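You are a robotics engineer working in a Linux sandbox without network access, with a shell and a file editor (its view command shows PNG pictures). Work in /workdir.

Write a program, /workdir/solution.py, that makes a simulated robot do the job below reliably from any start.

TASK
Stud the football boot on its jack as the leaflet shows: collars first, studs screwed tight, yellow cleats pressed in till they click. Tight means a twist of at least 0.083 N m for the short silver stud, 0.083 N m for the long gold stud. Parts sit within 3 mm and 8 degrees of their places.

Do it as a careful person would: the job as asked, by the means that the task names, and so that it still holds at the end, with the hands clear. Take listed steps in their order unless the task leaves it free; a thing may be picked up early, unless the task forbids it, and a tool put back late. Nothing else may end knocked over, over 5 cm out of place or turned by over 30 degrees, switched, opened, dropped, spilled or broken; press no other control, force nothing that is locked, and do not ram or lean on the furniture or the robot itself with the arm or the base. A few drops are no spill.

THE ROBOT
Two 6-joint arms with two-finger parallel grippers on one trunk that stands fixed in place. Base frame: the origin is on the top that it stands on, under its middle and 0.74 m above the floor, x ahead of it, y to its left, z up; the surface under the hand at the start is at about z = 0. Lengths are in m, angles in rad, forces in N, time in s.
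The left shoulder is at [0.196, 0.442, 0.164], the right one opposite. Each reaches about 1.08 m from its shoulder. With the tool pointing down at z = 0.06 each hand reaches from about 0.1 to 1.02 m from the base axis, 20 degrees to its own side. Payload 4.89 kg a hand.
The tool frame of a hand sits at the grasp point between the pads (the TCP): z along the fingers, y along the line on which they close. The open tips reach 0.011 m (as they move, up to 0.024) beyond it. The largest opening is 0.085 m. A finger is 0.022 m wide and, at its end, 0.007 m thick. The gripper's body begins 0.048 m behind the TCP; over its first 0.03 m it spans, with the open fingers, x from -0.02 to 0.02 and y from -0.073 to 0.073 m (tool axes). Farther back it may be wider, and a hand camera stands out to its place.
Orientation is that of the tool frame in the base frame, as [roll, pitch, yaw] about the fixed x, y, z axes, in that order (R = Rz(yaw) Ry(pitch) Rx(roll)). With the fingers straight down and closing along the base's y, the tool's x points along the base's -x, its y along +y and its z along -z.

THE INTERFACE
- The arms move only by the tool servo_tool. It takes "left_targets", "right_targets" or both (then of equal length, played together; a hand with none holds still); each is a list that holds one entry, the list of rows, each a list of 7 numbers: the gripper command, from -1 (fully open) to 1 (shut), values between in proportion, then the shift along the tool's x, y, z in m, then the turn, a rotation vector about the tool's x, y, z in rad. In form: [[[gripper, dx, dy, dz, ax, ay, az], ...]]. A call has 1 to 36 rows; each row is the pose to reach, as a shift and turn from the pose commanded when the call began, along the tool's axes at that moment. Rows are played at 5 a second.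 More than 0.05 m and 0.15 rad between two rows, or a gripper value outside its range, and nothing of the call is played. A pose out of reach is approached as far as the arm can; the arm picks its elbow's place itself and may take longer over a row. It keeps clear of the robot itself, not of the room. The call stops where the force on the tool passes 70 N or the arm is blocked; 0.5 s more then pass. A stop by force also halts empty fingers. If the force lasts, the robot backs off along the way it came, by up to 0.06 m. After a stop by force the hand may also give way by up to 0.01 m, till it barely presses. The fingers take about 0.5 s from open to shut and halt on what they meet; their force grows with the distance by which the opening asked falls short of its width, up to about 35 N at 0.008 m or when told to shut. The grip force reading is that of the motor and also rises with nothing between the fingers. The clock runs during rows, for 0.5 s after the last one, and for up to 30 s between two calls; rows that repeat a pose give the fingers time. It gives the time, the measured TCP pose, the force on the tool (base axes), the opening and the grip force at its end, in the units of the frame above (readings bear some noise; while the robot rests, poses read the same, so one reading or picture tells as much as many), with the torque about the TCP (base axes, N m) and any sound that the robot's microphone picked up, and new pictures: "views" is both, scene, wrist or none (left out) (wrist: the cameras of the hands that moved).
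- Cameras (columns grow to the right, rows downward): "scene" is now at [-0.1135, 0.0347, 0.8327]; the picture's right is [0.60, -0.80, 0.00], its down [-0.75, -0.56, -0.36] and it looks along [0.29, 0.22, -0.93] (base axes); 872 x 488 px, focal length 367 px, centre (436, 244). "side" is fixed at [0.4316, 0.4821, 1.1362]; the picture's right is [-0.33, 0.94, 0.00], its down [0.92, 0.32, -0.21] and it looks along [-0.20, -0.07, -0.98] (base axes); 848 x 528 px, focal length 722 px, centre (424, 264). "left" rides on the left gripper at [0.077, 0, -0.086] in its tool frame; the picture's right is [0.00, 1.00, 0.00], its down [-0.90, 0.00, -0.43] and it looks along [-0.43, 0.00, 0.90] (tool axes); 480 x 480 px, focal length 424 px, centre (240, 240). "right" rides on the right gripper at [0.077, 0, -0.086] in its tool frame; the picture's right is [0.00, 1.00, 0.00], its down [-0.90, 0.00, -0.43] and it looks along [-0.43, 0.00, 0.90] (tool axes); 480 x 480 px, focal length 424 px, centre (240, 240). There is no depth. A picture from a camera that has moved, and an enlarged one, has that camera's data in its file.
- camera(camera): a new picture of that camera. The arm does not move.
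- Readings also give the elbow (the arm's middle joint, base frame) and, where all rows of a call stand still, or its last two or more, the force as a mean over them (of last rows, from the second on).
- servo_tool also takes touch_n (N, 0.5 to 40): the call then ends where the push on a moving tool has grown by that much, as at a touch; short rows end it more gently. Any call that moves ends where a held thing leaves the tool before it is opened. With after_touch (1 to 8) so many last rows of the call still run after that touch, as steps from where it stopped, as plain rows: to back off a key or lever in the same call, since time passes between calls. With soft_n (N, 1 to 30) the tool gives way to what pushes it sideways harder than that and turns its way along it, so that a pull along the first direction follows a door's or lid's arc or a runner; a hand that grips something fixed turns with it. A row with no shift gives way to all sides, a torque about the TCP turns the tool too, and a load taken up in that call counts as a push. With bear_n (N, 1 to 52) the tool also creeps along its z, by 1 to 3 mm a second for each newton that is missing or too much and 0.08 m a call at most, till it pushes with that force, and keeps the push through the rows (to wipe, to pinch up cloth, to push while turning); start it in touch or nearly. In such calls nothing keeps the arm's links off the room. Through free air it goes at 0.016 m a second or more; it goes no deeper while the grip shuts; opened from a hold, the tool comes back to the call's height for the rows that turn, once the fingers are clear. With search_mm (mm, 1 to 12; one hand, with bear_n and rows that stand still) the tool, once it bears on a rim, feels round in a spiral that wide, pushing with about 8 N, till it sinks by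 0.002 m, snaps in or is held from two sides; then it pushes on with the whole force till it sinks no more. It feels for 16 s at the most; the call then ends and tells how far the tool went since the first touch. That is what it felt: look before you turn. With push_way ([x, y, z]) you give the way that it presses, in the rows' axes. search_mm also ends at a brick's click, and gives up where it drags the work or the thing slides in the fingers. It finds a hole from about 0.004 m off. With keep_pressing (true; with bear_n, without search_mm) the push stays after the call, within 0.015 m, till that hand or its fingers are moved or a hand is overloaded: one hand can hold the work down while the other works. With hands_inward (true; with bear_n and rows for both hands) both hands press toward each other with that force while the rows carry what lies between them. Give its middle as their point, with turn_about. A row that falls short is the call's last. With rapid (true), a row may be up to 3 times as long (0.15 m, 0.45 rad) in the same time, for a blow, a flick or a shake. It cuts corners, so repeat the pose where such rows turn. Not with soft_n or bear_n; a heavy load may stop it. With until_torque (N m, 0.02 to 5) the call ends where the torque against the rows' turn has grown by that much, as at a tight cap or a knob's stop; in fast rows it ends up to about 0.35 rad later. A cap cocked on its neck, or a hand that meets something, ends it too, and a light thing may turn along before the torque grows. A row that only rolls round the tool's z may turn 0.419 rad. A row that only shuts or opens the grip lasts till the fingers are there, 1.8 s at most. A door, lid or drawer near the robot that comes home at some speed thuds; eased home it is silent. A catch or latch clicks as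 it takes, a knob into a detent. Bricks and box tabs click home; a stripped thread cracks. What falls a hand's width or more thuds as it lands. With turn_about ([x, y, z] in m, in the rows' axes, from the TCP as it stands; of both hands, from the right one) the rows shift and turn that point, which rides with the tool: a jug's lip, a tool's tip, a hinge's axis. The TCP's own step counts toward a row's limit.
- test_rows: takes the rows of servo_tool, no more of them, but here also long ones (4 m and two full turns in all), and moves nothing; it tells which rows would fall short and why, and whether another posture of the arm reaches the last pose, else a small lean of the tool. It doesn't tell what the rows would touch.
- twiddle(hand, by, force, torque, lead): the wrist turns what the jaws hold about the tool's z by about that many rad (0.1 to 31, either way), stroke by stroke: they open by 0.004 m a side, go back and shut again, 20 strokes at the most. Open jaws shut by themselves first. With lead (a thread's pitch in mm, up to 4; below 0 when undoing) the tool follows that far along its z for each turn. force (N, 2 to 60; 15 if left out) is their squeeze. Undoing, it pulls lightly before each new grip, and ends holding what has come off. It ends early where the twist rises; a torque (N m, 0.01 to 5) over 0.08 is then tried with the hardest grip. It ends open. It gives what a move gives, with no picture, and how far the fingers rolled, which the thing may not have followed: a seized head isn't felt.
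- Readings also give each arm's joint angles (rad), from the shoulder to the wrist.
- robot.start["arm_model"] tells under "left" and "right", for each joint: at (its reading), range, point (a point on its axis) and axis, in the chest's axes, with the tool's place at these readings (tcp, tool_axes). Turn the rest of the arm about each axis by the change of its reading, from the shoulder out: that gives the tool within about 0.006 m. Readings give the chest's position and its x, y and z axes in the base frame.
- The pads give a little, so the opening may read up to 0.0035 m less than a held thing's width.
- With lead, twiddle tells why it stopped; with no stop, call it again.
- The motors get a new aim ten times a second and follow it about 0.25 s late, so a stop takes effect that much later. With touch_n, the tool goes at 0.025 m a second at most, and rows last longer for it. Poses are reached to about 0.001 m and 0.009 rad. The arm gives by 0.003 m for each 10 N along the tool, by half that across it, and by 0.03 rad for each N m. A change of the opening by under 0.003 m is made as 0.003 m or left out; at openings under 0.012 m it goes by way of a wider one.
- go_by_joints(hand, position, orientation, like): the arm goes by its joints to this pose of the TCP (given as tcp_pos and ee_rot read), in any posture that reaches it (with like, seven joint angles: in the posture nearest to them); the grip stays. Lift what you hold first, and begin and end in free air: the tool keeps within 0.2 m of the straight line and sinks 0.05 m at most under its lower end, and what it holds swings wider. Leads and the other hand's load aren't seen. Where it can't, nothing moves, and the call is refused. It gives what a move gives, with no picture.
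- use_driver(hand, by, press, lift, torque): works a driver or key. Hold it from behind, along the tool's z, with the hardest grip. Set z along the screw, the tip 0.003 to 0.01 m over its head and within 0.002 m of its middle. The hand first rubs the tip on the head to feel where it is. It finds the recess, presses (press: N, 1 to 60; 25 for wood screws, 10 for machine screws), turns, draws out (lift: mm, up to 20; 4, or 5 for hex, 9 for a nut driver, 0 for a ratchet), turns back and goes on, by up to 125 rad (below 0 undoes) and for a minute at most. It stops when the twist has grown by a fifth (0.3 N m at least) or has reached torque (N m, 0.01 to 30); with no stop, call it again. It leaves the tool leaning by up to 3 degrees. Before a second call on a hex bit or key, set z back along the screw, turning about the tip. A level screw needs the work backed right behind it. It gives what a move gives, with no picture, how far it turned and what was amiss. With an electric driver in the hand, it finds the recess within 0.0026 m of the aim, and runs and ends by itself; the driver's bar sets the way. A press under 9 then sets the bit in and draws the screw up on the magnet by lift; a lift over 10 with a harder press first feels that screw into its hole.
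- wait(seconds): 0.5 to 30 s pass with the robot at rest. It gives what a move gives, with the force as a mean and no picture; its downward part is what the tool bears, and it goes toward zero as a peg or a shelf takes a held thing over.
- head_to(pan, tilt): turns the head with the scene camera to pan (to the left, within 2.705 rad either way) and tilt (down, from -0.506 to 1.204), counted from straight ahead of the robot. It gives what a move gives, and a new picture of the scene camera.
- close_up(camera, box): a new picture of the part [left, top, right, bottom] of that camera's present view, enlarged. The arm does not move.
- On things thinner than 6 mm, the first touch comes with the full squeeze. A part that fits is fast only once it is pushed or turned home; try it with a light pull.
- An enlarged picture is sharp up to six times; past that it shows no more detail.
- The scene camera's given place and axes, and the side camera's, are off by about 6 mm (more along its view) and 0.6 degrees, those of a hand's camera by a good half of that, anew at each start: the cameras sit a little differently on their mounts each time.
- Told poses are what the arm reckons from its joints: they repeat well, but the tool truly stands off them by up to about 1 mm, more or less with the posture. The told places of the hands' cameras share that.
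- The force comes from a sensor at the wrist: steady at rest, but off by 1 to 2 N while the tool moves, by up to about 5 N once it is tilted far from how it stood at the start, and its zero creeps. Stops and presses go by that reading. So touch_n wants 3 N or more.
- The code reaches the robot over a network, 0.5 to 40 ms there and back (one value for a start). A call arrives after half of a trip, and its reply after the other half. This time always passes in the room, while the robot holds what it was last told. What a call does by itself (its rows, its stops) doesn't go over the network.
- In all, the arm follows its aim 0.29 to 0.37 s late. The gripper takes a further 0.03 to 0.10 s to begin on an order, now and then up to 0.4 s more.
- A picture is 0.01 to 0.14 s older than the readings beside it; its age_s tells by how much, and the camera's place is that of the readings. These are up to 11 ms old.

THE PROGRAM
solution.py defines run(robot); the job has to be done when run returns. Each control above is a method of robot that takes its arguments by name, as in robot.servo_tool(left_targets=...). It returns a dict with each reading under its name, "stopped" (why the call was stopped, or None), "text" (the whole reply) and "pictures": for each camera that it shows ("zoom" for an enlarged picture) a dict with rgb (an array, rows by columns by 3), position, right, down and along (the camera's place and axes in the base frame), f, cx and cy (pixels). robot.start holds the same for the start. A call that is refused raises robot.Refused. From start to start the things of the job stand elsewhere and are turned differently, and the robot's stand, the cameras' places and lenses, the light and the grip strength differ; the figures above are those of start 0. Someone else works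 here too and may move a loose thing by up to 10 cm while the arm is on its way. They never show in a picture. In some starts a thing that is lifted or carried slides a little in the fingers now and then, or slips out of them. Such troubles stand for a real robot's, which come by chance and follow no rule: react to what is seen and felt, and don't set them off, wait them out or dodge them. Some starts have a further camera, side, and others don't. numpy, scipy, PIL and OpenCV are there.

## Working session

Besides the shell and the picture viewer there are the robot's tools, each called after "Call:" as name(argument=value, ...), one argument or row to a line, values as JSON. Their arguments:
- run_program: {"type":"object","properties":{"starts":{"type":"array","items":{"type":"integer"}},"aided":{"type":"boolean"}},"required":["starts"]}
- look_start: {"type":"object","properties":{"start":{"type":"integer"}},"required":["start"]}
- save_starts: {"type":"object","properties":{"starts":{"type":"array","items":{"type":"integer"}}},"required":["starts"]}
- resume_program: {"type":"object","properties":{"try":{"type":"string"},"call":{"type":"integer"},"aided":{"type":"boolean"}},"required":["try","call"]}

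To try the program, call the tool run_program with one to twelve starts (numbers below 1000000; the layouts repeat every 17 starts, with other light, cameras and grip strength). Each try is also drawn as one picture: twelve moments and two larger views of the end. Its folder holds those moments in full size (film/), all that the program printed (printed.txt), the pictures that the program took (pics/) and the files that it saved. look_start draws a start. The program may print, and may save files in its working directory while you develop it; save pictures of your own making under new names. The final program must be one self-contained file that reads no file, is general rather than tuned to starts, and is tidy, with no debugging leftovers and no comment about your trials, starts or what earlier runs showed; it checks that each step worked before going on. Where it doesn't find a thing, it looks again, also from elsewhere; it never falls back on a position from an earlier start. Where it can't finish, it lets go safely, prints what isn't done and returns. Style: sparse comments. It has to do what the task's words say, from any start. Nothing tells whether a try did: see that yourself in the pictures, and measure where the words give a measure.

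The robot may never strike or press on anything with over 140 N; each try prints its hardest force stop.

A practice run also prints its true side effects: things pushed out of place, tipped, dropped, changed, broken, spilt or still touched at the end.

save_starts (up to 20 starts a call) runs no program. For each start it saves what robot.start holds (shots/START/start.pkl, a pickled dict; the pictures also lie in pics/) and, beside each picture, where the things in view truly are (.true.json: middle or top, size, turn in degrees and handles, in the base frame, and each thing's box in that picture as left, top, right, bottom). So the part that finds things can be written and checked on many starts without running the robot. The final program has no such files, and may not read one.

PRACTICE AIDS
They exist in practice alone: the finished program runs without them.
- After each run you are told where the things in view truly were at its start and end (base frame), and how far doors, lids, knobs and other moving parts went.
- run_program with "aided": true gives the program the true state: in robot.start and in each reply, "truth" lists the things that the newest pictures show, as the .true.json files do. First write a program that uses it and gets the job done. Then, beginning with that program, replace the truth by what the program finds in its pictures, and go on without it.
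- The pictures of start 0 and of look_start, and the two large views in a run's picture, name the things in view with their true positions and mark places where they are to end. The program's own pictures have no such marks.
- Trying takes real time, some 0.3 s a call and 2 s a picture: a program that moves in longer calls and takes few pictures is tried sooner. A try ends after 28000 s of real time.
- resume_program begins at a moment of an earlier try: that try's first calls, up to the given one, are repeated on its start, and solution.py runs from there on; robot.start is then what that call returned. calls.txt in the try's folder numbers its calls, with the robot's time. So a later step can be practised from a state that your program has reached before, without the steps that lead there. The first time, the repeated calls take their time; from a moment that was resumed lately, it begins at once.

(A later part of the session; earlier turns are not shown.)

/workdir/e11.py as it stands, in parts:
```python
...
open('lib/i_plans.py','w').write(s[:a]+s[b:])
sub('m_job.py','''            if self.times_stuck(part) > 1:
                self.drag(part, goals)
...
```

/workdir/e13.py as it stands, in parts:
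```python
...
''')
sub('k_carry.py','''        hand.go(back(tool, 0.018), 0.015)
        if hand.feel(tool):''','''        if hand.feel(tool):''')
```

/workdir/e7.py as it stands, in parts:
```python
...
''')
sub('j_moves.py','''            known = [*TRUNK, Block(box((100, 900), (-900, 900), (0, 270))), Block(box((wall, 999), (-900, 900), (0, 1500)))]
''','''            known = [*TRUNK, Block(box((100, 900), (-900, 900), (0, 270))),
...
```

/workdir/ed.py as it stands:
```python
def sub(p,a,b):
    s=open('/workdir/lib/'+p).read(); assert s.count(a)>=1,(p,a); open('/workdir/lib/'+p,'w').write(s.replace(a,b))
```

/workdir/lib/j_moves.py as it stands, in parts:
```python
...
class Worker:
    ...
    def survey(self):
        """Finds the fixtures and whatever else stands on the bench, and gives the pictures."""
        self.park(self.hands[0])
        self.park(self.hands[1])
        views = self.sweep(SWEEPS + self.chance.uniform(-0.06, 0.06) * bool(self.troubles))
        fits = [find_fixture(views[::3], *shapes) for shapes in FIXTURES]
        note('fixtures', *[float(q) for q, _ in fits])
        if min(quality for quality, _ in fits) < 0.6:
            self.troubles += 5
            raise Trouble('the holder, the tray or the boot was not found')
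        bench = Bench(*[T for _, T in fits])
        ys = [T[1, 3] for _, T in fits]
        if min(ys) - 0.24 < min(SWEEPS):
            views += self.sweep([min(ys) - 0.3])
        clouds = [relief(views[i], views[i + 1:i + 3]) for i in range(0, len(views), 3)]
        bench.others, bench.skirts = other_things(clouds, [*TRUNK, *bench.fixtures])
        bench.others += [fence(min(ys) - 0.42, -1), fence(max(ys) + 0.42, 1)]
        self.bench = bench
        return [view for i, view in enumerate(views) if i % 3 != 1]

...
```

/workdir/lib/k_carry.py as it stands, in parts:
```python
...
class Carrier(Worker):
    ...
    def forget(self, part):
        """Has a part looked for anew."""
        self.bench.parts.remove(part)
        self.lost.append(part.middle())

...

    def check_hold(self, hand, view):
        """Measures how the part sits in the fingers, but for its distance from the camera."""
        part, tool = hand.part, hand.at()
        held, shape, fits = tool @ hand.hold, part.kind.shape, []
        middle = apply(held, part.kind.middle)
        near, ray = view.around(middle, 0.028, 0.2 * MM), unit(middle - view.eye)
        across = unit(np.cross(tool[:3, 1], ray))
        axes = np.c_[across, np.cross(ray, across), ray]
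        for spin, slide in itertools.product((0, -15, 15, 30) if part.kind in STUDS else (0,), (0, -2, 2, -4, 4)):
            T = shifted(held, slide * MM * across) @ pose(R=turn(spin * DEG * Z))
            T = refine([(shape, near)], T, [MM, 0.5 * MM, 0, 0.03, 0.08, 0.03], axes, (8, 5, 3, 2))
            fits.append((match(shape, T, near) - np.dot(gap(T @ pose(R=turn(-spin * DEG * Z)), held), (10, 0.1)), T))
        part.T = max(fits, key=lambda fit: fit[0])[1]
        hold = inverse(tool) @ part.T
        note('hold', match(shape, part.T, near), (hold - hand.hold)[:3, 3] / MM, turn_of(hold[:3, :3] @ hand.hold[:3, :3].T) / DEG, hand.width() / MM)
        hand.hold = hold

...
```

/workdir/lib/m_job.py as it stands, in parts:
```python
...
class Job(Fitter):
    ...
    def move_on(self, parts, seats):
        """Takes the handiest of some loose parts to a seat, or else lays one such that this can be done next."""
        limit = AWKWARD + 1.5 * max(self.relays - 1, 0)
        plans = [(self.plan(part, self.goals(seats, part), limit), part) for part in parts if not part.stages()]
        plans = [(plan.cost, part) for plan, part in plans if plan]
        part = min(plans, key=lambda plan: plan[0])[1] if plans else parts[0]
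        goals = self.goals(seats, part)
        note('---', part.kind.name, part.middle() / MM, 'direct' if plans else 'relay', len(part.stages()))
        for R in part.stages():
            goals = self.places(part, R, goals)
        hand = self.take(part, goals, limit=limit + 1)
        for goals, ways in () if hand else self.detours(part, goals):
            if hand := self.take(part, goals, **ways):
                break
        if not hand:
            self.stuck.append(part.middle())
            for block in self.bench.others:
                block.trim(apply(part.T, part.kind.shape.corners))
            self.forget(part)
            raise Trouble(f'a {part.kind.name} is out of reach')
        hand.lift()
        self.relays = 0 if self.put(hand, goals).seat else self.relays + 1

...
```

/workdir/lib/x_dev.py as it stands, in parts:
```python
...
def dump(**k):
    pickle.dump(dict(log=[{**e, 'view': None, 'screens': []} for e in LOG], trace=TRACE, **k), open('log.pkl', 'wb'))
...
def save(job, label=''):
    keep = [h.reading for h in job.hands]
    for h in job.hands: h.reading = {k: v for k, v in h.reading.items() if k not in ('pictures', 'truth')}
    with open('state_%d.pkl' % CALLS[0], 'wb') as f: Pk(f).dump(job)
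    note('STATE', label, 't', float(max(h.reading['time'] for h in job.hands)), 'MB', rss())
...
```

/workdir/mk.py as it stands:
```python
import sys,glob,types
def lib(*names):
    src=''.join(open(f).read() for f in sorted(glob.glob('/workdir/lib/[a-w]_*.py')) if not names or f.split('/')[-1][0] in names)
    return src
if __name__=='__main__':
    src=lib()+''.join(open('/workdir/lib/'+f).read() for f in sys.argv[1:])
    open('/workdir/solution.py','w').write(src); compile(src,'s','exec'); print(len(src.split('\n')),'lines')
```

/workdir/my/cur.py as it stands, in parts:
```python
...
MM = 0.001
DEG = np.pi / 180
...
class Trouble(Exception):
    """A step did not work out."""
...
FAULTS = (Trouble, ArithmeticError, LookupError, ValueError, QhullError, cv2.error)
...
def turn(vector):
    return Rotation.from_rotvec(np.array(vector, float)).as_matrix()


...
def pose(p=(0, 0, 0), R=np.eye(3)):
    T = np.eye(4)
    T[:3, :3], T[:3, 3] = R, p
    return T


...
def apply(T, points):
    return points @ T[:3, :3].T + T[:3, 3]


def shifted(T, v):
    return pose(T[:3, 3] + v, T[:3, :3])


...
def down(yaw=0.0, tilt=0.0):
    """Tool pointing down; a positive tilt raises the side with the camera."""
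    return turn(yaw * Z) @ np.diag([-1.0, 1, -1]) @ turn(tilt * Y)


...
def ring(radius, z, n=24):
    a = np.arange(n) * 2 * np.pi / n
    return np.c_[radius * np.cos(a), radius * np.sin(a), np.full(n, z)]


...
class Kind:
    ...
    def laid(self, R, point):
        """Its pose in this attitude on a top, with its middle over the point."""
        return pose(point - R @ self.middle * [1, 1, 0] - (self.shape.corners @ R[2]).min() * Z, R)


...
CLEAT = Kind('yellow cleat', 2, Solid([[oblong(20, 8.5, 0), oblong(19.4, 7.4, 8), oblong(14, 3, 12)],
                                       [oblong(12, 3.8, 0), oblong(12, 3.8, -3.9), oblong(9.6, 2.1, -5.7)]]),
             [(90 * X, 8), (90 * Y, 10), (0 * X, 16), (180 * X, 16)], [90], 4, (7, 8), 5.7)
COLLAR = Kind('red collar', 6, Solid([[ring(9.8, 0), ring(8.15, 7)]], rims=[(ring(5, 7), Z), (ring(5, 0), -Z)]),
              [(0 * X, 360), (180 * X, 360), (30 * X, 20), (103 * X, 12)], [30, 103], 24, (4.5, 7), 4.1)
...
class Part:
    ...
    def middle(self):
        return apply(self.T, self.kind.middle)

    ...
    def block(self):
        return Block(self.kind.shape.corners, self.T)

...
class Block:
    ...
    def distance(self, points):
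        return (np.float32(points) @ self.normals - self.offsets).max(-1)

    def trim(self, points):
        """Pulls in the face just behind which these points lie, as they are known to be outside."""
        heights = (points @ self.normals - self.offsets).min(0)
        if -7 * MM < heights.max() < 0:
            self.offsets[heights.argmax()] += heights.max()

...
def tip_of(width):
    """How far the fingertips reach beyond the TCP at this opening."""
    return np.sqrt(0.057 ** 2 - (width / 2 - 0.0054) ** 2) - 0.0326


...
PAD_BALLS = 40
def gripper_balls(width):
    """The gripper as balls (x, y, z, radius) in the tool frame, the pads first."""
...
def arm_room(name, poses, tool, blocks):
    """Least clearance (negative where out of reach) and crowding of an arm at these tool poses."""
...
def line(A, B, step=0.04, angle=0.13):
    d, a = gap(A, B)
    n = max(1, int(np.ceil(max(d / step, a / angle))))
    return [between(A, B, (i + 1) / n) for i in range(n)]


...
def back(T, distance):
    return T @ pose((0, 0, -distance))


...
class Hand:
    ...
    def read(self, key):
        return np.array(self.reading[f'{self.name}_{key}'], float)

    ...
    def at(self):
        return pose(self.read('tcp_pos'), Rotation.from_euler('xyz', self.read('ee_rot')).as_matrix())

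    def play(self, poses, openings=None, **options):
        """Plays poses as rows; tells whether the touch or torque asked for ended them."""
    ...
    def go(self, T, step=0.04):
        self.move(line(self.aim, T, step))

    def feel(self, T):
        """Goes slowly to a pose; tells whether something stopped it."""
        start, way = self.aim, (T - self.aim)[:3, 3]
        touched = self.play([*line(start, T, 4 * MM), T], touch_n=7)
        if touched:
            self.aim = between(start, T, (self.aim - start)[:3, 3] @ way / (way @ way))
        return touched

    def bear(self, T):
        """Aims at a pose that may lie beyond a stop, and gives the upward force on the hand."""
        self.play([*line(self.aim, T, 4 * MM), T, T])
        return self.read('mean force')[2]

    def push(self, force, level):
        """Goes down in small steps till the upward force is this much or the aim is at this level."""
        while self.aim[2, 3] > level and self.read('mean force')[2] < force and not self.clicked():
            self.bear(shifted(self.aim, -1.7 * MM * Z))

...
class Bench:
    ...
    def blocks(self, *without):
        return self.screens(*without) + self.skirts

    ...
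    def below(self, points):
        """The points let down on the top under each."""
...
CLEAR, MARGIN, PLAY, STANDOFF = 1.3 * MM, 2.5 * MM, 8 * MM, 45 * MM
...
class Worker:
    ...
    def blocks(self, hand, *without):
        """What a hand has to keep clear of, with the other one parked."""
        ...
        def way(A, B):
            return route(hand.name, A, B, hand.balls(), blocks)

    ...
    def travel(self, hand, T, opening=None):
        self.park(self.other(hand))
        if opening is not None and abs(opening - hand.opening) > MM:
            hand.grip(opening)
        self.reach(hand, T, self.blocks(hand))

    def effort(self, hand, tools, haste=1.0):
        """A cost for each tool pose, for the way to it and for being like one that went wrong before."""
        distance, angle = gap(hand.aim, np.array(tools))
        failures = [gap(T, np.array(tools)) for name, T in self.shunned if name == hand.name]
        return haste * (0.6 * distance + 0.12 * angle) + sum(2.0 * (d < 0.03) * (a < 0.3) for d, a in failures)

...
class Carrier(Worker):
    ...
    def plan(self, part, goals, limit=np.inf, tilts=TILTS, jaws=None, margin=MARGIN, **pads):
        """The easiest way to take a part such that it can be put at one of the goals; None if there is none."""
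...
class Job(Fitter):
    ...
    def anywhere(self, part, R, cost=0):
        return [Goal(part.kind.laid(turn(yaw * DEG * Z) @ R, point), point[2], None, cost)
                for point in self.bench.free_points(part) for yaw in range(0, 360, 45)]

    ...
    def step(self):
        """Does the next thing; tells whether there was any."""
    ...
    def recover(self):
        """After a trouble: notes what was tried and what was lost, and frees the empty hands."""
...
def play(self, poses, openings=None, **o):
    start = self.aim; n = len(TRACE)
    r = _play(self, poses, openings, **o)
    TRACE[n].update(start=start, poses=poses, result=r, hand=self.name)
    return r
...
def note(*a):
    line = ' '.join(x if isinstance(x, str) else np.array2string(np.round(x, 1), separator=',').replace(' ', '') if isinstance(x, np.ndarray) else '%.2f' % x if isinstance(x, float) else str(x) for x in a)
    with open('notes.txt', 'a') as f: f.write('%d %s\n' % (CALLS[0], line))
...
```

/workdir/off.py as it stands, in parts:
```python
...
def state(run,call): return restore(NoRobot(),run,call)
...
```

```bash
cd /workdir && cat > e16.py <<'EOF'
from ed import sub
sub('k_carry.py', """    def check_hold(self, hand, view):""", '''    def slides(self, part):
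        """Ways to draw a part toward the open with the shut fingertips on it, as (cost, hand, tool pose, shift)."""
        corners, others = apply(part.T, part.kind.shape.corners), self.bench.blocks(part)
        top, balls = np.r_[part.middle()[:2], corners[:, 2].max()], gripper_balls(0)
        balls[PAD_BALLS:, 3] += MARGIN
        tools = np.array([pose(top + R @ (np.sign(R[2].round(2)) * (11 * MM, 7 * MM, tip_of(0))), R)
                          for yaw, tilt, roll in itertools.product(range(0, 360, 15), range(0, 76, 15), range(4))
                          for R in [down(yaw * DEG, tilt * DEG) @ turn(roll * 90 * DEG * Z)]])
        shifts = [shift for length in (0.03, 0.06) for shift in ring(length, 0, 24)
                  for path in [corners + 2 * MM * Z + np.linspace(0, 1, 12)[:, None, None] * shift]
                  if min(block.distance(path).min() for block in others) > -0.5 * MM]
        funnel = np.array([(0, 0, 0.035, 0.03), (0, 0, 0.08, 0.06), (0, 0, 0.13, 0.08)])
        cramped = [-min((block.distance(top + shift + funnel[:, :3]) - funnel[:, 3]).min() for block in others)
                   for shift in shifts]
        for hand in self.hands:
            def costs(poses, shift, *outs):
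                least, crowding = zip(*[arm_room(hand.name, [back(shifted(T, shift), out) for T in poses], balls,
                                                 self.blocks(hand, part)) for out in outs])
                return np.where(np.min(least, 0) > 0.7 * MM, np.mean(crowding, 0), np.inf)

            first = costs(tools, 0, 0) + costs(tools, 3 * MM * Z, 0, 0.02, STANDOFF) + self.effort(hand, tools)
            best = [i for i in first.argsort()[:60] if first[i] < np.inf]
            for shift, own in zip(shifts, cramped) if best else ():
                total = first[best] + costs(tools[best], shift / 2, 0) + costs(tools[best], shift, 0, STANDOFF)
                if total.min() < np.inf:
                    yield total.min() + 150 * max(own, -0.01), hand, tools[best][total.argmin()], shift

    def slide(self, part, hand, tool, shift):
        self.travel(hand, back(shifted(tool, 3 * MM * Z), STANDOFF), 0)
        if hand.feel(shifted(tool, 3 * MM * Z)):
            raise Trouble('the fingers met something')
        hand.push(hand.bear(hand.aim) + 5, tool[2, 3] - 5 * MM)
        note('slide', hand.name, tool[:3, 2] * 10, (hand.at() - tool)[:3, 3] / MM, hand.read('mean force'), shift / MM)
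        hand.play(line(hand.aim, shifted(hand.aim, shift), 4 * MM), touch_n=20)
        note('slid', (hand.at() - tool)[:3, 3] / MM, hand.read('ft_force'))
        part.T = shifted(part.T, (hand.aim - tool)[:3, 3] * [1, 1, 0])
        hand.go(shifted(hand.aim, 6 * MM * Z))
        hand.go(back(hand.aim, STANDOFF), 0.015)

    def check_hold(self, hand, view):''')
sub('m_job.py', """                block.trim(apply(part.T, part.kind.shape.corners))
            self.forget(part)
""", """                block.trim(apply(part.T, part.kind.shape.corners))
            if ways := list(self.slides(part)):
                self.slide(part, *min(ways, key=lambda way: way[0])[1:])
            self.forget(part)
""")
EOF
python3 e16.py; cat > dg.py <<'EOF'
from off import *
import time
job=state('044_start127',93) if 0 else None
import glob
st=sorted(int(f.split('_')[-1][:-4]) for f in glob.glob('runs/041_start115/state_*.pkl'))
job=state('041_start115',st[2]); b=job.bench; b.parts=[]
print(b.boot[:3,3],[(o.low.round(3),o.high.round(3)) for o in b.others[:3]])
p=Part(CLEAT,CLEAT.laid(turn(180*DEG*Z)@turn(90*DEG*X),np.array([.371,.053,0]))); b.parts=[p]
t=time.time(); W=sorted(job.slides(p),key=lambda w:w[0]); print(time.time()-t,len(W))
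for w in W[:5]: print(round(w[0],2),w[1].name,w[2][:3,2].round(2),w[2][:3,0].round(2),(w[3]/MM).round())
EOF
python3 dg.py
```

```text
[0.4053 0.1102 0.    ] [(array([ 0.534, -0.625, -0.003]), array([ 0.734, -0.411,  0.268])), (array([ 0.529, -0.119, -0.003]), array([0.734, 0.32 , 0.268])), (array([ 0.734, -1.5  ,  0.   ]), array([1.034, 1.5  , 1.5  ]))]
1.7891526222229004 43
6.68 right [ 0.61  0.35 -0.71] [-0.61 -0.35 -0.71] [-60.   0.   0.]
6.88 right [ 0.61  0.35 -0.71] [-0.61 -0.35 -0.71] [-58. -16.   0.]
7.1 left [ 0.61  0.35 -0.71] [-0.61 -0.35 -0.71] [-60.   0.   0.]
7.31 left [ 0.61  0.35 -0.71] [-0.61 -0.35 -0.71] [-58. -16.   0.]
7.45 right [ 0.61  0.35 -0.71] [-0.61 -0.35 -0.71] [-52. -30.   0.]
```

```bash
cd /workdir && cat > dg.py <<'EOF'
from off import *
import time,glob
run=sys.argv[1]
st=sorted(int(f.split('_')[-1][:-4]) for f in glob.glob(f'runs/{run}/state_*.pkl'))
job=state(run,st[2]); b=job.bench; b.parts=[]
print(run,b.boot[:3,3].round(3),'leaflet foot',[round(float(o.low[0]-b.boot[0,3]),3) for o in b.others[:2]])
for y in range(135,-150,-18):
    row=''
    for x in range(-64,113,16):
        pt=b.below(apply(b.boot,np.array([x,y,14])*MM)); p=Part(COLLAR,COLLAR.laid(np.eye(3),pt)); b.parts=[p]
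        c=apply(p.T,COLLAR.shape.corners)+MM*Z
        if min(k.distance(c).min() for k in b.blocks(p))<-.0005: row+=' #'; continue
        if job.plan(p,job.anywhere(p,np.eye(3))[:16]): row+=' .'; continue
        row+=' s' if next(job.slides(p),None) else ' X'
    print('%4d'%y,row,flush=True)
EOF
(OMP_NUM_THREADS=1 timeout 560 python3 dg.py 041_start115 > my/n1.txt 2>&1 & OMP_NUM_THREADS=1 timeout 560 python3 dg.py 044_start127 > my/n2.txt 2>&1; wait); paste my/n1.txt my/n2.txt
```

```text
041_start115 [0.405 0.11  0.   ] leaflet foot [0.129, 0.123]	044_start127 [0.406 0.16  0.   ] leaflet foot [0.053, 0.131]
 135  . . . . . . . . . s s .	 135  . . . . . . . . . # # #
 117  s # # # # # # # . . s s	 117  . # # # # # # # s # # #
  99  s # # X X X # # s . . s	  99  s # # X X X # # s # # #
  81  s . # # # # # s s . . s	  81  s . # # # # # s s # # #
  63  . . # # # # # . s . . s	  63  s . # # # # # . s # # #
  45  . . s # # # X . s . . s	  45  . . s # # # X . X # # #
  27  . . s # # # s . s . . s	  27  . . s # # # X . # # # #
   9  . . X X X X s . s . . s	   9  . . X X X X X . # # # #
  -9  . . X X X X X . s . . s	  -9  . . X X X X X X # # # #
 -27  . # # X X X # # s . . s	 -27  . # # X X X # # # # # #
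 -45  . # # # # # # # . . . s	 -45  . # # # # # # # # # # #
 -63  . . . s s X . . . . . s	 -63  . . . s s X X X # # # #
 -81  . . . . . . . . . . . s	 -81  . . . . . X X X # # # #
 -99  . . . . . . . . . . . s	 -99  . . . . . . s # # # # #
-117  . . . . . . . . . . . s	-117  . . . . . . s # # # # #
-135  . . . . . . . . . . . s	-135  . . . . . . . . # # # #
```

```bash
cd /workdir && awk '$1>=255 && $1<=330{printf "%s:%s:%s ", $1,$2,substr($4,1,2)}' runs/046_start132/calls.txt; echo; cat > lib/x_t4.py <<'EOF'

def run(robot):
    job = Job(robot)
    try:
        for _ in range(STEPS):
            save(job)
            try:
                if not job.step(): break
            except FAULTS as t:
                note('TROUBLE', str(t)[:90]); job.recover()
    except Exception:
        traceback.print_exc()
    print('troubles', job.troubles, 'calls', CALLS[0]); dump()
STEPS = 9
EOF
python3 mk.py x_dev.py x_t4.py
```

```text
255:424.9:se 256:429.1:se 257:432.0:se 258:432.0:cl 259:433.7:ca 260:439.5:se 261:444.7:se 262:446.8:se 263:447.9:se 264:447.9:cl 265:454.5:se 266:455.8:se 267:456.9:se 268:456.9:ca 269:458.8:se 270:458.8:ca 271:460.9:se 272:460.9:ca 273:462.9:se 274:462.9:ca 275:467.2:se 276:469.1:se 277:473.6:se 278:473.6:ca 279:475.5:se 280:475.6:ca 281:477.7:se 282:477.7:ca 283:479.6:se 284:479.6:ca 285:484.8:se 286:484.8:cl 287:488.2:se 288:488.2:cl 289:493.2:se 290:493.2:cl 291:498.3:se 292:501.5:se 293:501.5:cl 294:503.6:se 295:506.9:se 296:509.0:se 297:510.3:se 298:515.5:se 299:517.2:se 300:518.6:se 301:520.1:se 302:521.8:se 303:523.9:se 304:523.9:cl 305:528.7:se 306:528.7:cl 307:531.3:se 308:534.6:se 309:536.5:se 310:537.8:se 311:542.3:se 312:542.3:cl 313:543.9:se 314:545.2:se 315:546.7:se 316:548.0:se 317:549.4:se 318:550.9:se 319:550.9:cl 320:565.9:se 321:571.3:se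 322:572.4:se 323:572.4:cl 324:584.5:cl 325:596.5:cl 326:604.5:se 327:608.5:se 328:608.5:cl 329:611.1:se 330:614.4:se 
2104 lines
```

Call:
resume_program(
  try="046_start132",
  call=283,
  aided=true,
)

```text
start 132: the program ran to its end; ended at 991 s after 476 calls; force stops 0; side effects: none; picture: runs/047_start132/film.png
truly, at the start (base frame, m): red stud collar middle [0.337, 0.304, 0.016], turned -93.0 degrees; red stud collar middle [0.335, 0.34, 0.02], turned -90.0 degrees; red stud collar middle [0.35, 0.392, 0.016], turned -84.0 degrees; red stud collar middle [0.378, 0.291, 0.012], turned -93.0 degrees; red stud collar middle [0.382, 0.341, 0.016], turned -98.0 degrees; red stud collar middle [0.395, 0.39, 0.02], turned -90.0 degrees; short silver stud middle [0.274, -0.182, 0.006], turned 167.0 degrees; short silver stud middle [0.261, 0.077, 0.006], turned -151.0 degrees; short silver stud middle [0.282, 0.123, 0.006], turned 129.0 degrees; short silver stud middle [0.395, -0.27, 0.006], turned -53.0 degrees; long gold stud middle [0.349, 0.03, 0.006], turned 26.0 degrees; long gold stud middle [0.217, -0.231, 0.006], turned 72.0 degrees; yellow cleat middle [0.516, 0.009, 0.004], turned 36.0 degrees; yellow cleat middle [0.481, 0.065, 0.004], turned -88.0 degrees; leaflet middle [0.639, 0.1, 0.133], turned -90.0 degrees; small brush wheel middle [0.395, -0.355, 0.017], turned -90.0 degrees
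truly, at the end (base frame, m): red stud collar middle [0.337, 0.304, 0.016], turned -93.0 degrees; red stud collar middle [0.335, 0.34, 0.02], turned -90.0 degrees; red stud collar middle [0.35, 0.392, 0.016], turned -84.0 degrees; red stud collar middle [0.378, 0.291, 0.012], turned -93.0 degrees; red stud collar middle [0.382, 0.341, 0.016], turned -98.0 degrees; red stud collar middle [0.395, 0.39, 0.02], turned -90.0 degrees; short silver stud middle [0.395, -0.091, 0.016], turned -179.0 degrees; short silver stud middle [0.394, -0.14, 0.016], turned 120.0 degrees; short silver stud middle [0.335, -0.091, 0.016], turned 101.0 degrees; short silver stud middle [0.395, -0.191, 0.016], turned -45.0 degrees; long gold stud middle [0.334, -0.14, 0.019], turned 106.0 degrees; long gold stud middle [0.335, -0.19, 0.019], turned -60.0 degrees; yellow cleat middle [0.516, 0.009, 0.004], turned 36.0 degrees; yellow cleat middle [0.371, 0.053, 0.004], turned 91.0 degrees
troubles 54 calls 476
```

```bash
cd /workdir && cat runs/047_start132/notes.txt | cut -c1-160
```

```text
0 STATE  t 479.60 MB 84
21 resync 1.38
62 fixtures 0.55 0.82 0.85
62 TROUBLE the holder, the tray or the boot was not found
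62 STATE  t 541.50 MB 189
113 fixtures 0.57 0.82 0.87
113 TROUBLE the holder, the tray or the boot was not found
113 STATE  t 597.20 MB 199
164 fixtures 0.56 0.83 0.86
164 TROUBLE the holder, the tray or the boot was not found
164 STATE  t 652.60 MB 207
167 resync 1.28
217 fixtures 0.59 0.81 0.86
217 TROUBLE the holder, the tray or the boot was not found
217 STATE  t 710.10 MB 215
269 fixtures 0.55 0.82 0.86
269 TROUBLE the holder, the tray or the boot was not found
269 STATE  t 766.50 MB 223
319 fixtures 0.56 0.81 0.85
319 TROUBLE the holder, the tray or the boot was not found
319 STATE  t 821.10 MB 232
372 fixtures 0.55 0.80 0.84
372 TROUBLE the holder, the tray or the boot was not found
372 STATE  t 878.50 MB 239
412 resync 1.39
425 fixtures 0.54 0.81 0.85
425 TROUBLE the holder, the tray or the boot was not found
425 STATE  t 936.10 MB 247
476 fixtures 0.56 0.80 0.85
476 TROUBLE the holder, the tray or the boot was not found
```

```bash
cd /workdir && python3 - <<'EOF'
from ed import sub
sub('j_moves.py', "for quality, _ in fits) < 0.6:", "for quality, _ in fits) < (0.5 if self.troubles else 0.6):")
EOF
python3 mk.py x_dev.py x_t4.py
```

```text
2104 lines
```

Call:
resume_program(
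  try="046_start132",
  call=283,
  aided=true,
)

```text
start 132: the program ran to its end; ended at 845 s after 219 calls; force stops 0; side effects: none; picture: runs/048_start132/film.png
truly, at the start (base frame, m): red stud collar middle [0.337, 0.304, 0.016], turned -93.0 degrees; red stud collar middle [0.335, 0.34, 0.02], turned -90.0 degrees; red stud collar middle [0.35, 0.392, 0.016], turned -84.0 degrees; red stud collar middle [0.378, 0.291, 0.012], turned -93.0 degrees; red stud collar middle [0.382, 0.341, 0.016], turned -98.0 degrees; red stud collar middle [0.395, 0.39, 0.02], turned -90.0 degrees; short silver stud middle [0.274, -0.182, 0.006], turned 167.0 degrees; short silver stud middle [0.261, 0.077, 0.006], turned -151.0 degrees; short silver stud middle [0.282, 0.123, 0.006], turned 129.0 degrees; short silver stud middle [0.395, -0.27, 0.006], turned -53.0 degrees; long gold stud middle [0.349, 0.03, 0.006], turned 26.0 degrees; long gold stud middle [0.217, -0.231, 0.006], turned 72.0 degrees; yellow cleat middle [0.516, 0.009, 0.004], turned 36.0 degrees; yellow cleat middle [0.481, 0.065, 0.004], turned -88.0 degrees; leaflet middle [0.639, 0.1, 0.133], turned -90.0 degrees; small brush wheel middle [0.395, -0.355, 0.017], turned -90.0 degrees
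truly, at the end (base frame, m): red stud collar middle [0.337, 0.304, 0.016], turned -93.0 degrees; red stud collar middle [0.335, 0.34, 0.02], turned -90.0 degrees; red stud collar middle [0.35, 0.392, 0.016], turned -84.0 degrees; red stud collar middle [0.378, 0.291, 0.012], turned -93.0 degrees; red stud collar middle [0.382, 0.341, 0.016], turned -98.0 degrees; red stud collar middle [0.395, 0.39, 0.02], turned -90.0 degrees; short silver stud middle [0.395, -0.091, 0.016], turned -179.0 degrees; short silver stud middle [0.394, -0.14, 0.016], turned 120.0 degrees; short silver stud middle [0.335, -0.091, 0.016], turned 101.0 degrees; short silver stud middle [0.395, -0.191, 0.016], turned -45.0 degrees; long gold stud middle [0.334, -0.14, 0.019], turned 106.0 degrees; long gold stud middle [0.335, -0.19, 0.019], turned -60.0 degrees; yellow cleat middle [0.455, -0.115, 0.019], turned -91.0 degrees; yellow cleat middle [0.416, -0.205, 0.02], turned -28.0 degrees; small brush wheel middle [0.395, -0.355, 0.017], turned -90.0 degrees; steel flange middle [0.275, -0.38, 0.004], turned -90.0 degrees
troubles 7 calls 219
```

```bash
cd /workdir && cat runs/048_start132/notes.txt | cut -c1-160
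```

```text
0 STATE  t 479.60 MB 84
18 resync 1.30
63 fixtures 0.56 0.82 0.85
63 TROUBLE the holder, the tray or the boot was not found
63 STATE  t 542.40 MB 190
116 fixtures 0.54 0.83 0.87
136 found yellow  [516.8,9.1,4.3] lean 90.00 False
138 found yellow  [371.2,52.7,4.3] lean 90.00 False
142 found red col [378.5,291.1,11.5] lean 0.78 False
143 found red col [337.5,304.4,15.9] lean 29.85 False
145 found red col [382.2,340.9,15.9] lean 32.11 False
146 found red col [335.2,340.2,19.5] lean 0.95 False
149 found red col [395.5,389.7,19.5] lean 0.08 False
150 found red col [350.1,391.8,15.9] lean 29.50 False
154 found long go [334.4,-140.6,18.9] lean 0.00 True
156 found long go [335.2,-190.3,18.9] lean 0.00 True
158 found short s [395.2,-190.9,16.4] lean 0.00 True
159 found short s [394.7,-140.5,16.4] lean 0.00 True
160 found short s [396.,-90.8,16.4] lean 0.00 True
162 found short s [335.3,-91.1,16.4] lean 0.00 True
162 STATE  t 697.70 MB 274
162 --- yellow cleat [516.8,9.1,4.3] relay 0
165 recheck yellow  [78.,29.,9.,67.,62.] [-0.1,-0.,0.] 0.23
168 pick right cost 4.76 tilt 5.00 w 20.00 20.00 [-1.,-1.3,0.4]
172 put lift 0.00 [0.3,-0.4,0.] [-0.7,-0.3,-0.4] tilt 4.98 [194.1,-80.8,4.2]
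174 STATE  t 727.00 MB 274
176 found yellow  [195.8,-78.1,4.3] lean 90.00 False
176 STATE  t 729.30 MB 274
176 --- yellow cleat [195.8,-78.1,4.3] direct 0
178 recheck yellow  [78.,24.,9.,78.,68.] [-0.2,0.1,0.] 0.02
181 pick right cost 5.14 tilt 60.00 w 20.00 19.10 [-0.7,-0.7,-0.4]
184 hold 0.72 [0.,0.1,0.] [0.5,-1.1,0.5] 19.10
184 seat 0.93 [-0.4,0.2,0.2]
187 probe [0.,0.,0.] -0.11 [-0.2,0.7,0.3]
188 put lift 4.19 [-0.1,0.8,-0.2] [-1.1,-1.5,-0.9] tilt -28.94 [455.2,-115.2,16.2]
191 recheck yellow  [90.,22.,9.,71.,62.] [-0.4,0.,-0.] 1.73
191 STATE  t 758.20 MB 274
191 --- yellow cleat [371.2,52.7,4.3] relay 0
199 slide right [6.1,3.5,-7.1] [-0.5,-0.1,-0.4] [-0.6,0.3,6.4] [-60.,0.,0.]
200 slid [-59.1,0.6,-0.5] [2.2,0.9,6.4]
202 TROUBLE a yellow cleat is out of reach
202 STATE  t 798.60 MB 274
204 found yellow  [311.7,52.4,4.3] lean 90.00 False
204 STATE  t 802.30 MB 274
204 --- yellow cleat [311.7,52.4,4.3] relay 0
207 recheck yellow  [85.,28.,9.,85.,79.] [-0.2,0.2,0.] 0.04
210 pick right cost 6.99 tilt 55.00 w 20.00 19.60 [-0.5,-1.,-0.6]
215 put lift 0.00 [0.4,-0.,0.5] [-1.4,1.4,-1.3] tilt 54.89 [414.3,-204.1,20.2]
217 STATE  t 842.40 MB 274
219 found yellow  [416.3,-204.7,20.2] lean 90.00 False
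```

```bash
cd /workdir && python3 - <<'EOF'
from ed import sub
sub('k_carry.py', "top, balls = np.r_[part.middle()[:2], corners[:, 2].max()], gripper_balls(0)",
    "top, balls = corners[corners[:, 2] > corners[:, 2].max() - MM].mean(0), gripper_balls(0)")
EOF
cat > lib/x_t5.py <<'EOF'

def run(robot):
    job = Job(robot)
    try:
        job.step()
        rng = np.random.default_rng(1)
        for part in list(job.bench.parts):
            try:
                _effort = job.effort
                want = rng.choice([0, 30, 45, 60, 75]) * DEG
                job.effort = lambda hand, tools, haste=1: _effort(hand, tools) + 10 * abs(np.arccos(-np.array(tools)[:, 2, 2].clip(-1, 1)) - want)
                ways = list(job.slides(part)); job.effort = _effort
                note('--- try', part.kind.name, part.middle() / MM, 'lean', np.arccos(part.T[2, 2].clip(-1, 1)) / DEG, len(ways))
                if ways:
                    job.slide(part, *min(ways, key=lambda way: way[0])[1:])
                    note('expect', part.middle() / MM)
                    job.forget(part); job.step()
            except FAULTS as t:
                note('TROUBLE', str(t)[:90]); job.recover()
    except Exception:
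        traceback.print_exc()
    print('troubles', job.troubles, 'calls', CALLS[0]); dump()
EOF
python3 mk.py x_dev.py x_t5.py
```

```text
2112 lines
```

Call:
run_program(
  starts=[132],
  aided=true,
)

```text
start 132: the program ran to its end; ended at 492 s after 227 calls; force stops 0; side effects: none; picture: runs/049_start132/film.png
truly, at the start (base frame, m): red stud collar middle [0.337, 0.304, 0.016], turned -93.0 degrees; red stud collar middle [0.335, 0.34, 0.02], turned -90.0 degrees; red stud collar middle [0.35, 0.392, 0.016], turned -84.0 degrees; red stud collar middle [0.378, 0.291, 0.012], turned -93.0 degrees; red stud collar middle [0.382, 0.341, 0.016], turned -98.0 degrees; red stud collar middle [0.395, 0.39, 0.02], turned -90.0 degrees; short silver stud middle [0.274, -0.182, 0.006], turned 167.0 degrees; short silver stud middle [0.261, 0.077, 0.006], turned -151.0 degrees; short silver stud middle [0.282, 0.123, 0.006], turned 129.0 degrees; short silver stud middle [0.395, -0.27, 0.006], turned -53.0 degrees; long gold stud middle [0.349, 0.03, 0.006], turned 26.0 degrees; long gold stud middle [0.217, -0.231, 0.006], turned 72.0 degrees; yellow cleat middle [0.516, 0.009, 0.004], turned 36.0 degrees; yellow cleat middle [0.481, 0.065, 0.004], turned -88.0 degrees; leaflet middle [0.639, 0.1, 0.133], turned -90.0 degrees; small brush wheel middle [0.395, -0.355, 0.017], turned -90.0 degrees
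truly, at the end (base frame, m): red stud collar middle [0.336, 0.305, 0.016], turned -93.0 degrees; red stud collar middle [0.335, 0.34, 0.02], turned -90.0 degrees; red stud collar middle [0.352, 0.393, 0.015], turned -83.0 degrees; red stud collar middle [0.378, 0.291, 0.012], turned -93.0 degrees; red stud collar middle [0.382, 0.341, 0.016], turned -98.0 degrees; red stud collar middle [0.395, 0.39, 0.02], turned -90.0 degrees; short silver stud middle [0.217, -0.167, 0.006], turned 167.0 degrees; short silver stud middle [0.236, 0.088, 0.006], turned -149.0 degrees; short silver stud middle [0.231, 0.153, 0.006], turned 130.0 degrees; short silver stud middle [0.397, -0.27, 0.006], turned -132.0 degrees; long gold stud middle [0.291, 0.015, 0.006], turned 26.0 degrees; long gold stud middle [0.197, -0.252, 0.006], turned 72.0 degrees; yellow cleat middle [0.502, -0.048, 0.004], turned 36.0 degrees; leaflet middle [0.639, 0.1, 0.133], turned -90.0 degrees
troubles 0 calls 227
```

```bash
cd /workdir && sed -n '16,200p' runs/049_start132/notes.txt | cut -c1-120
```

```text
101 --- try short silver stud [394.9,-270.6,6.5] lean 90.00 58
108 slide right [-6.8,1.8,-7.1] [0.4,0.2,-0.5] [-1.6,-2.,7.4] [-29.,7.8,0.]
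109 slid [-29.3,7.7,-2.] [0.2,-1.8,1.]
111 expect [366.,-262.8,6.5]
116 found short s [396.6,-270.3,6.5] lean 90.00 False
116 --- try short silver stud [274.3,-182.8,6.5] lean 90.00 60
122 slide right [-7.1,0.,-7.1] [0.2,-0.2,-0.2] [-1.2,-1.9,8.2] [-58.,15.5,0.]
123 slid [-57.4,15.4,-0.4] [2.3,-2.5,8.4]
125 expect [216.4,-167.3,6.5]
127 found short s [217.9,-167.2,6.5] lean 90.00 False
127 --- try long gold stud [217.4,-230.9,6.5] lean 90.00 89
133 slide right [-8.4,2.2,-5.] [-0.1,0.1,-0.4] [0.6,-2.5,8.3] [-21.2,-21.2,0.]
134 slid [-20.6,-20.7,-0.4] [1.8,0.9,9.7]
136 expect [196.2,-252.2,6.5]
138 found long go [197.2,-251.2,6.5] lean 90.00 False
138 --- try yellow cleat [516.9,9.5,4.3] lean 90.00 50
144 slide right [1.8,6.8,-7.1] [-0.7,-0.3,-0.2] [-1.2,-0.4,4.8] [-15.5,-58.,0.]
145 slid [-15.7,-57.5,-0.4] [-0.1,2.5,5.2]
147 expect [501.3,-48.5,4.3]
149 found yellow  [502.1,-48.5,4.3] lean 90.00 False
149 --- try yellow cleat [481.8,64.5,4.2] lean 90.00 60
156 slide right [-2.2,1.3,-9.7] [-0.8,0.2,-0.4] [-2.4,-1.9,8.] [30.,52.,0.]
157 slid [29.9,51.7,-0.5] [-1.7,-3.3,6.9]
159 expect [511.8,116.4,4.2]
161 found yellow  [512.4,116.2,4.3] lean 90.00 False
161 --- try long gold stud [349.9,30.1,6.5] lean 90.00 78
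168 slide right [4.8,1.3,-8.7] [-0.7,-0.2,0.2] [-1.7,-1.1,9.5] [-58.,-15.5,0.]
169 slid [-57.1,-14.9,-0.1] [3.,1.5,8.5]
171 expect [291.9,14.6,6.5]
173 found long go [292.2,14.5,6.5] lean 90.00 False
173 --- try short silver stud [261.2,76.5,6.5] lean 90.00 88
179 slide right [-2.2,8.4,-5.] [-0.8,-0.3,-0.1] [-0.9,-1.4,7.1] [-52.,30.,0.]
180 slid [-52.7,29.5,-2.4] [-0.2,-2.1,0.3]
182 expect [209.2,106.5,6.5]
187 found short s [236.,88.2,6.5] lean 90.00 False
187 --- try short silver stud [282.3,122.7,6.5] lean 90.00 92
195 slide left [0.,8.7,-5.] [-0.,-0.3,-0.5] [1.4,1.3,9.5] [-52.,30.,0.]
196 slid [-50.7,29.2,-0.2] [5.2,-1.2,8.8]
198 expect [230.3,152.7,6.5]
200 found short s [230.8,152.8,6.5] lean 90.00 False
200 --- try red collar [378.7,291.2,11.5] lean 0.08 0
200 --- try red collar [381.8,340.9,15.9] lean 31.87 0
200 --- try red collar [337.8,304.3,15.9] lean 29.50 36
206 slide left [-2.2,-8.4,-5.] [-0.2,0.,-0.9] [-2.3,1.6,6.8] [-52.,30.,0.]
207 slid [-52.2,29.7,-3.] [-1.,1.5,-1.8]
209 expect [285.8,334.3,15.9]
214 found red col [336.6,305.,16.] lean 28.14 False
214 --- try red collar [335.3,340.1,19.5] lean 0.65 0
214 --- try red collar [395.4,390.2,19.5] lean 0.66 0
214 --- try red collar [350.1,392.,15.9] lean 29.82 46
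220 slide left [-8.4,-4.8,-2.6] [0.1,0.2,-0.9] [1.9,1.6,3.] [15.,26.,0.]
221 slid [14.8,25.6,-2.4] [1.1,1.2,-3.2]
223 expect [365.1,418.,15.9]
227 found red col [351.9,392.3,16.] lean 26.01 False
```

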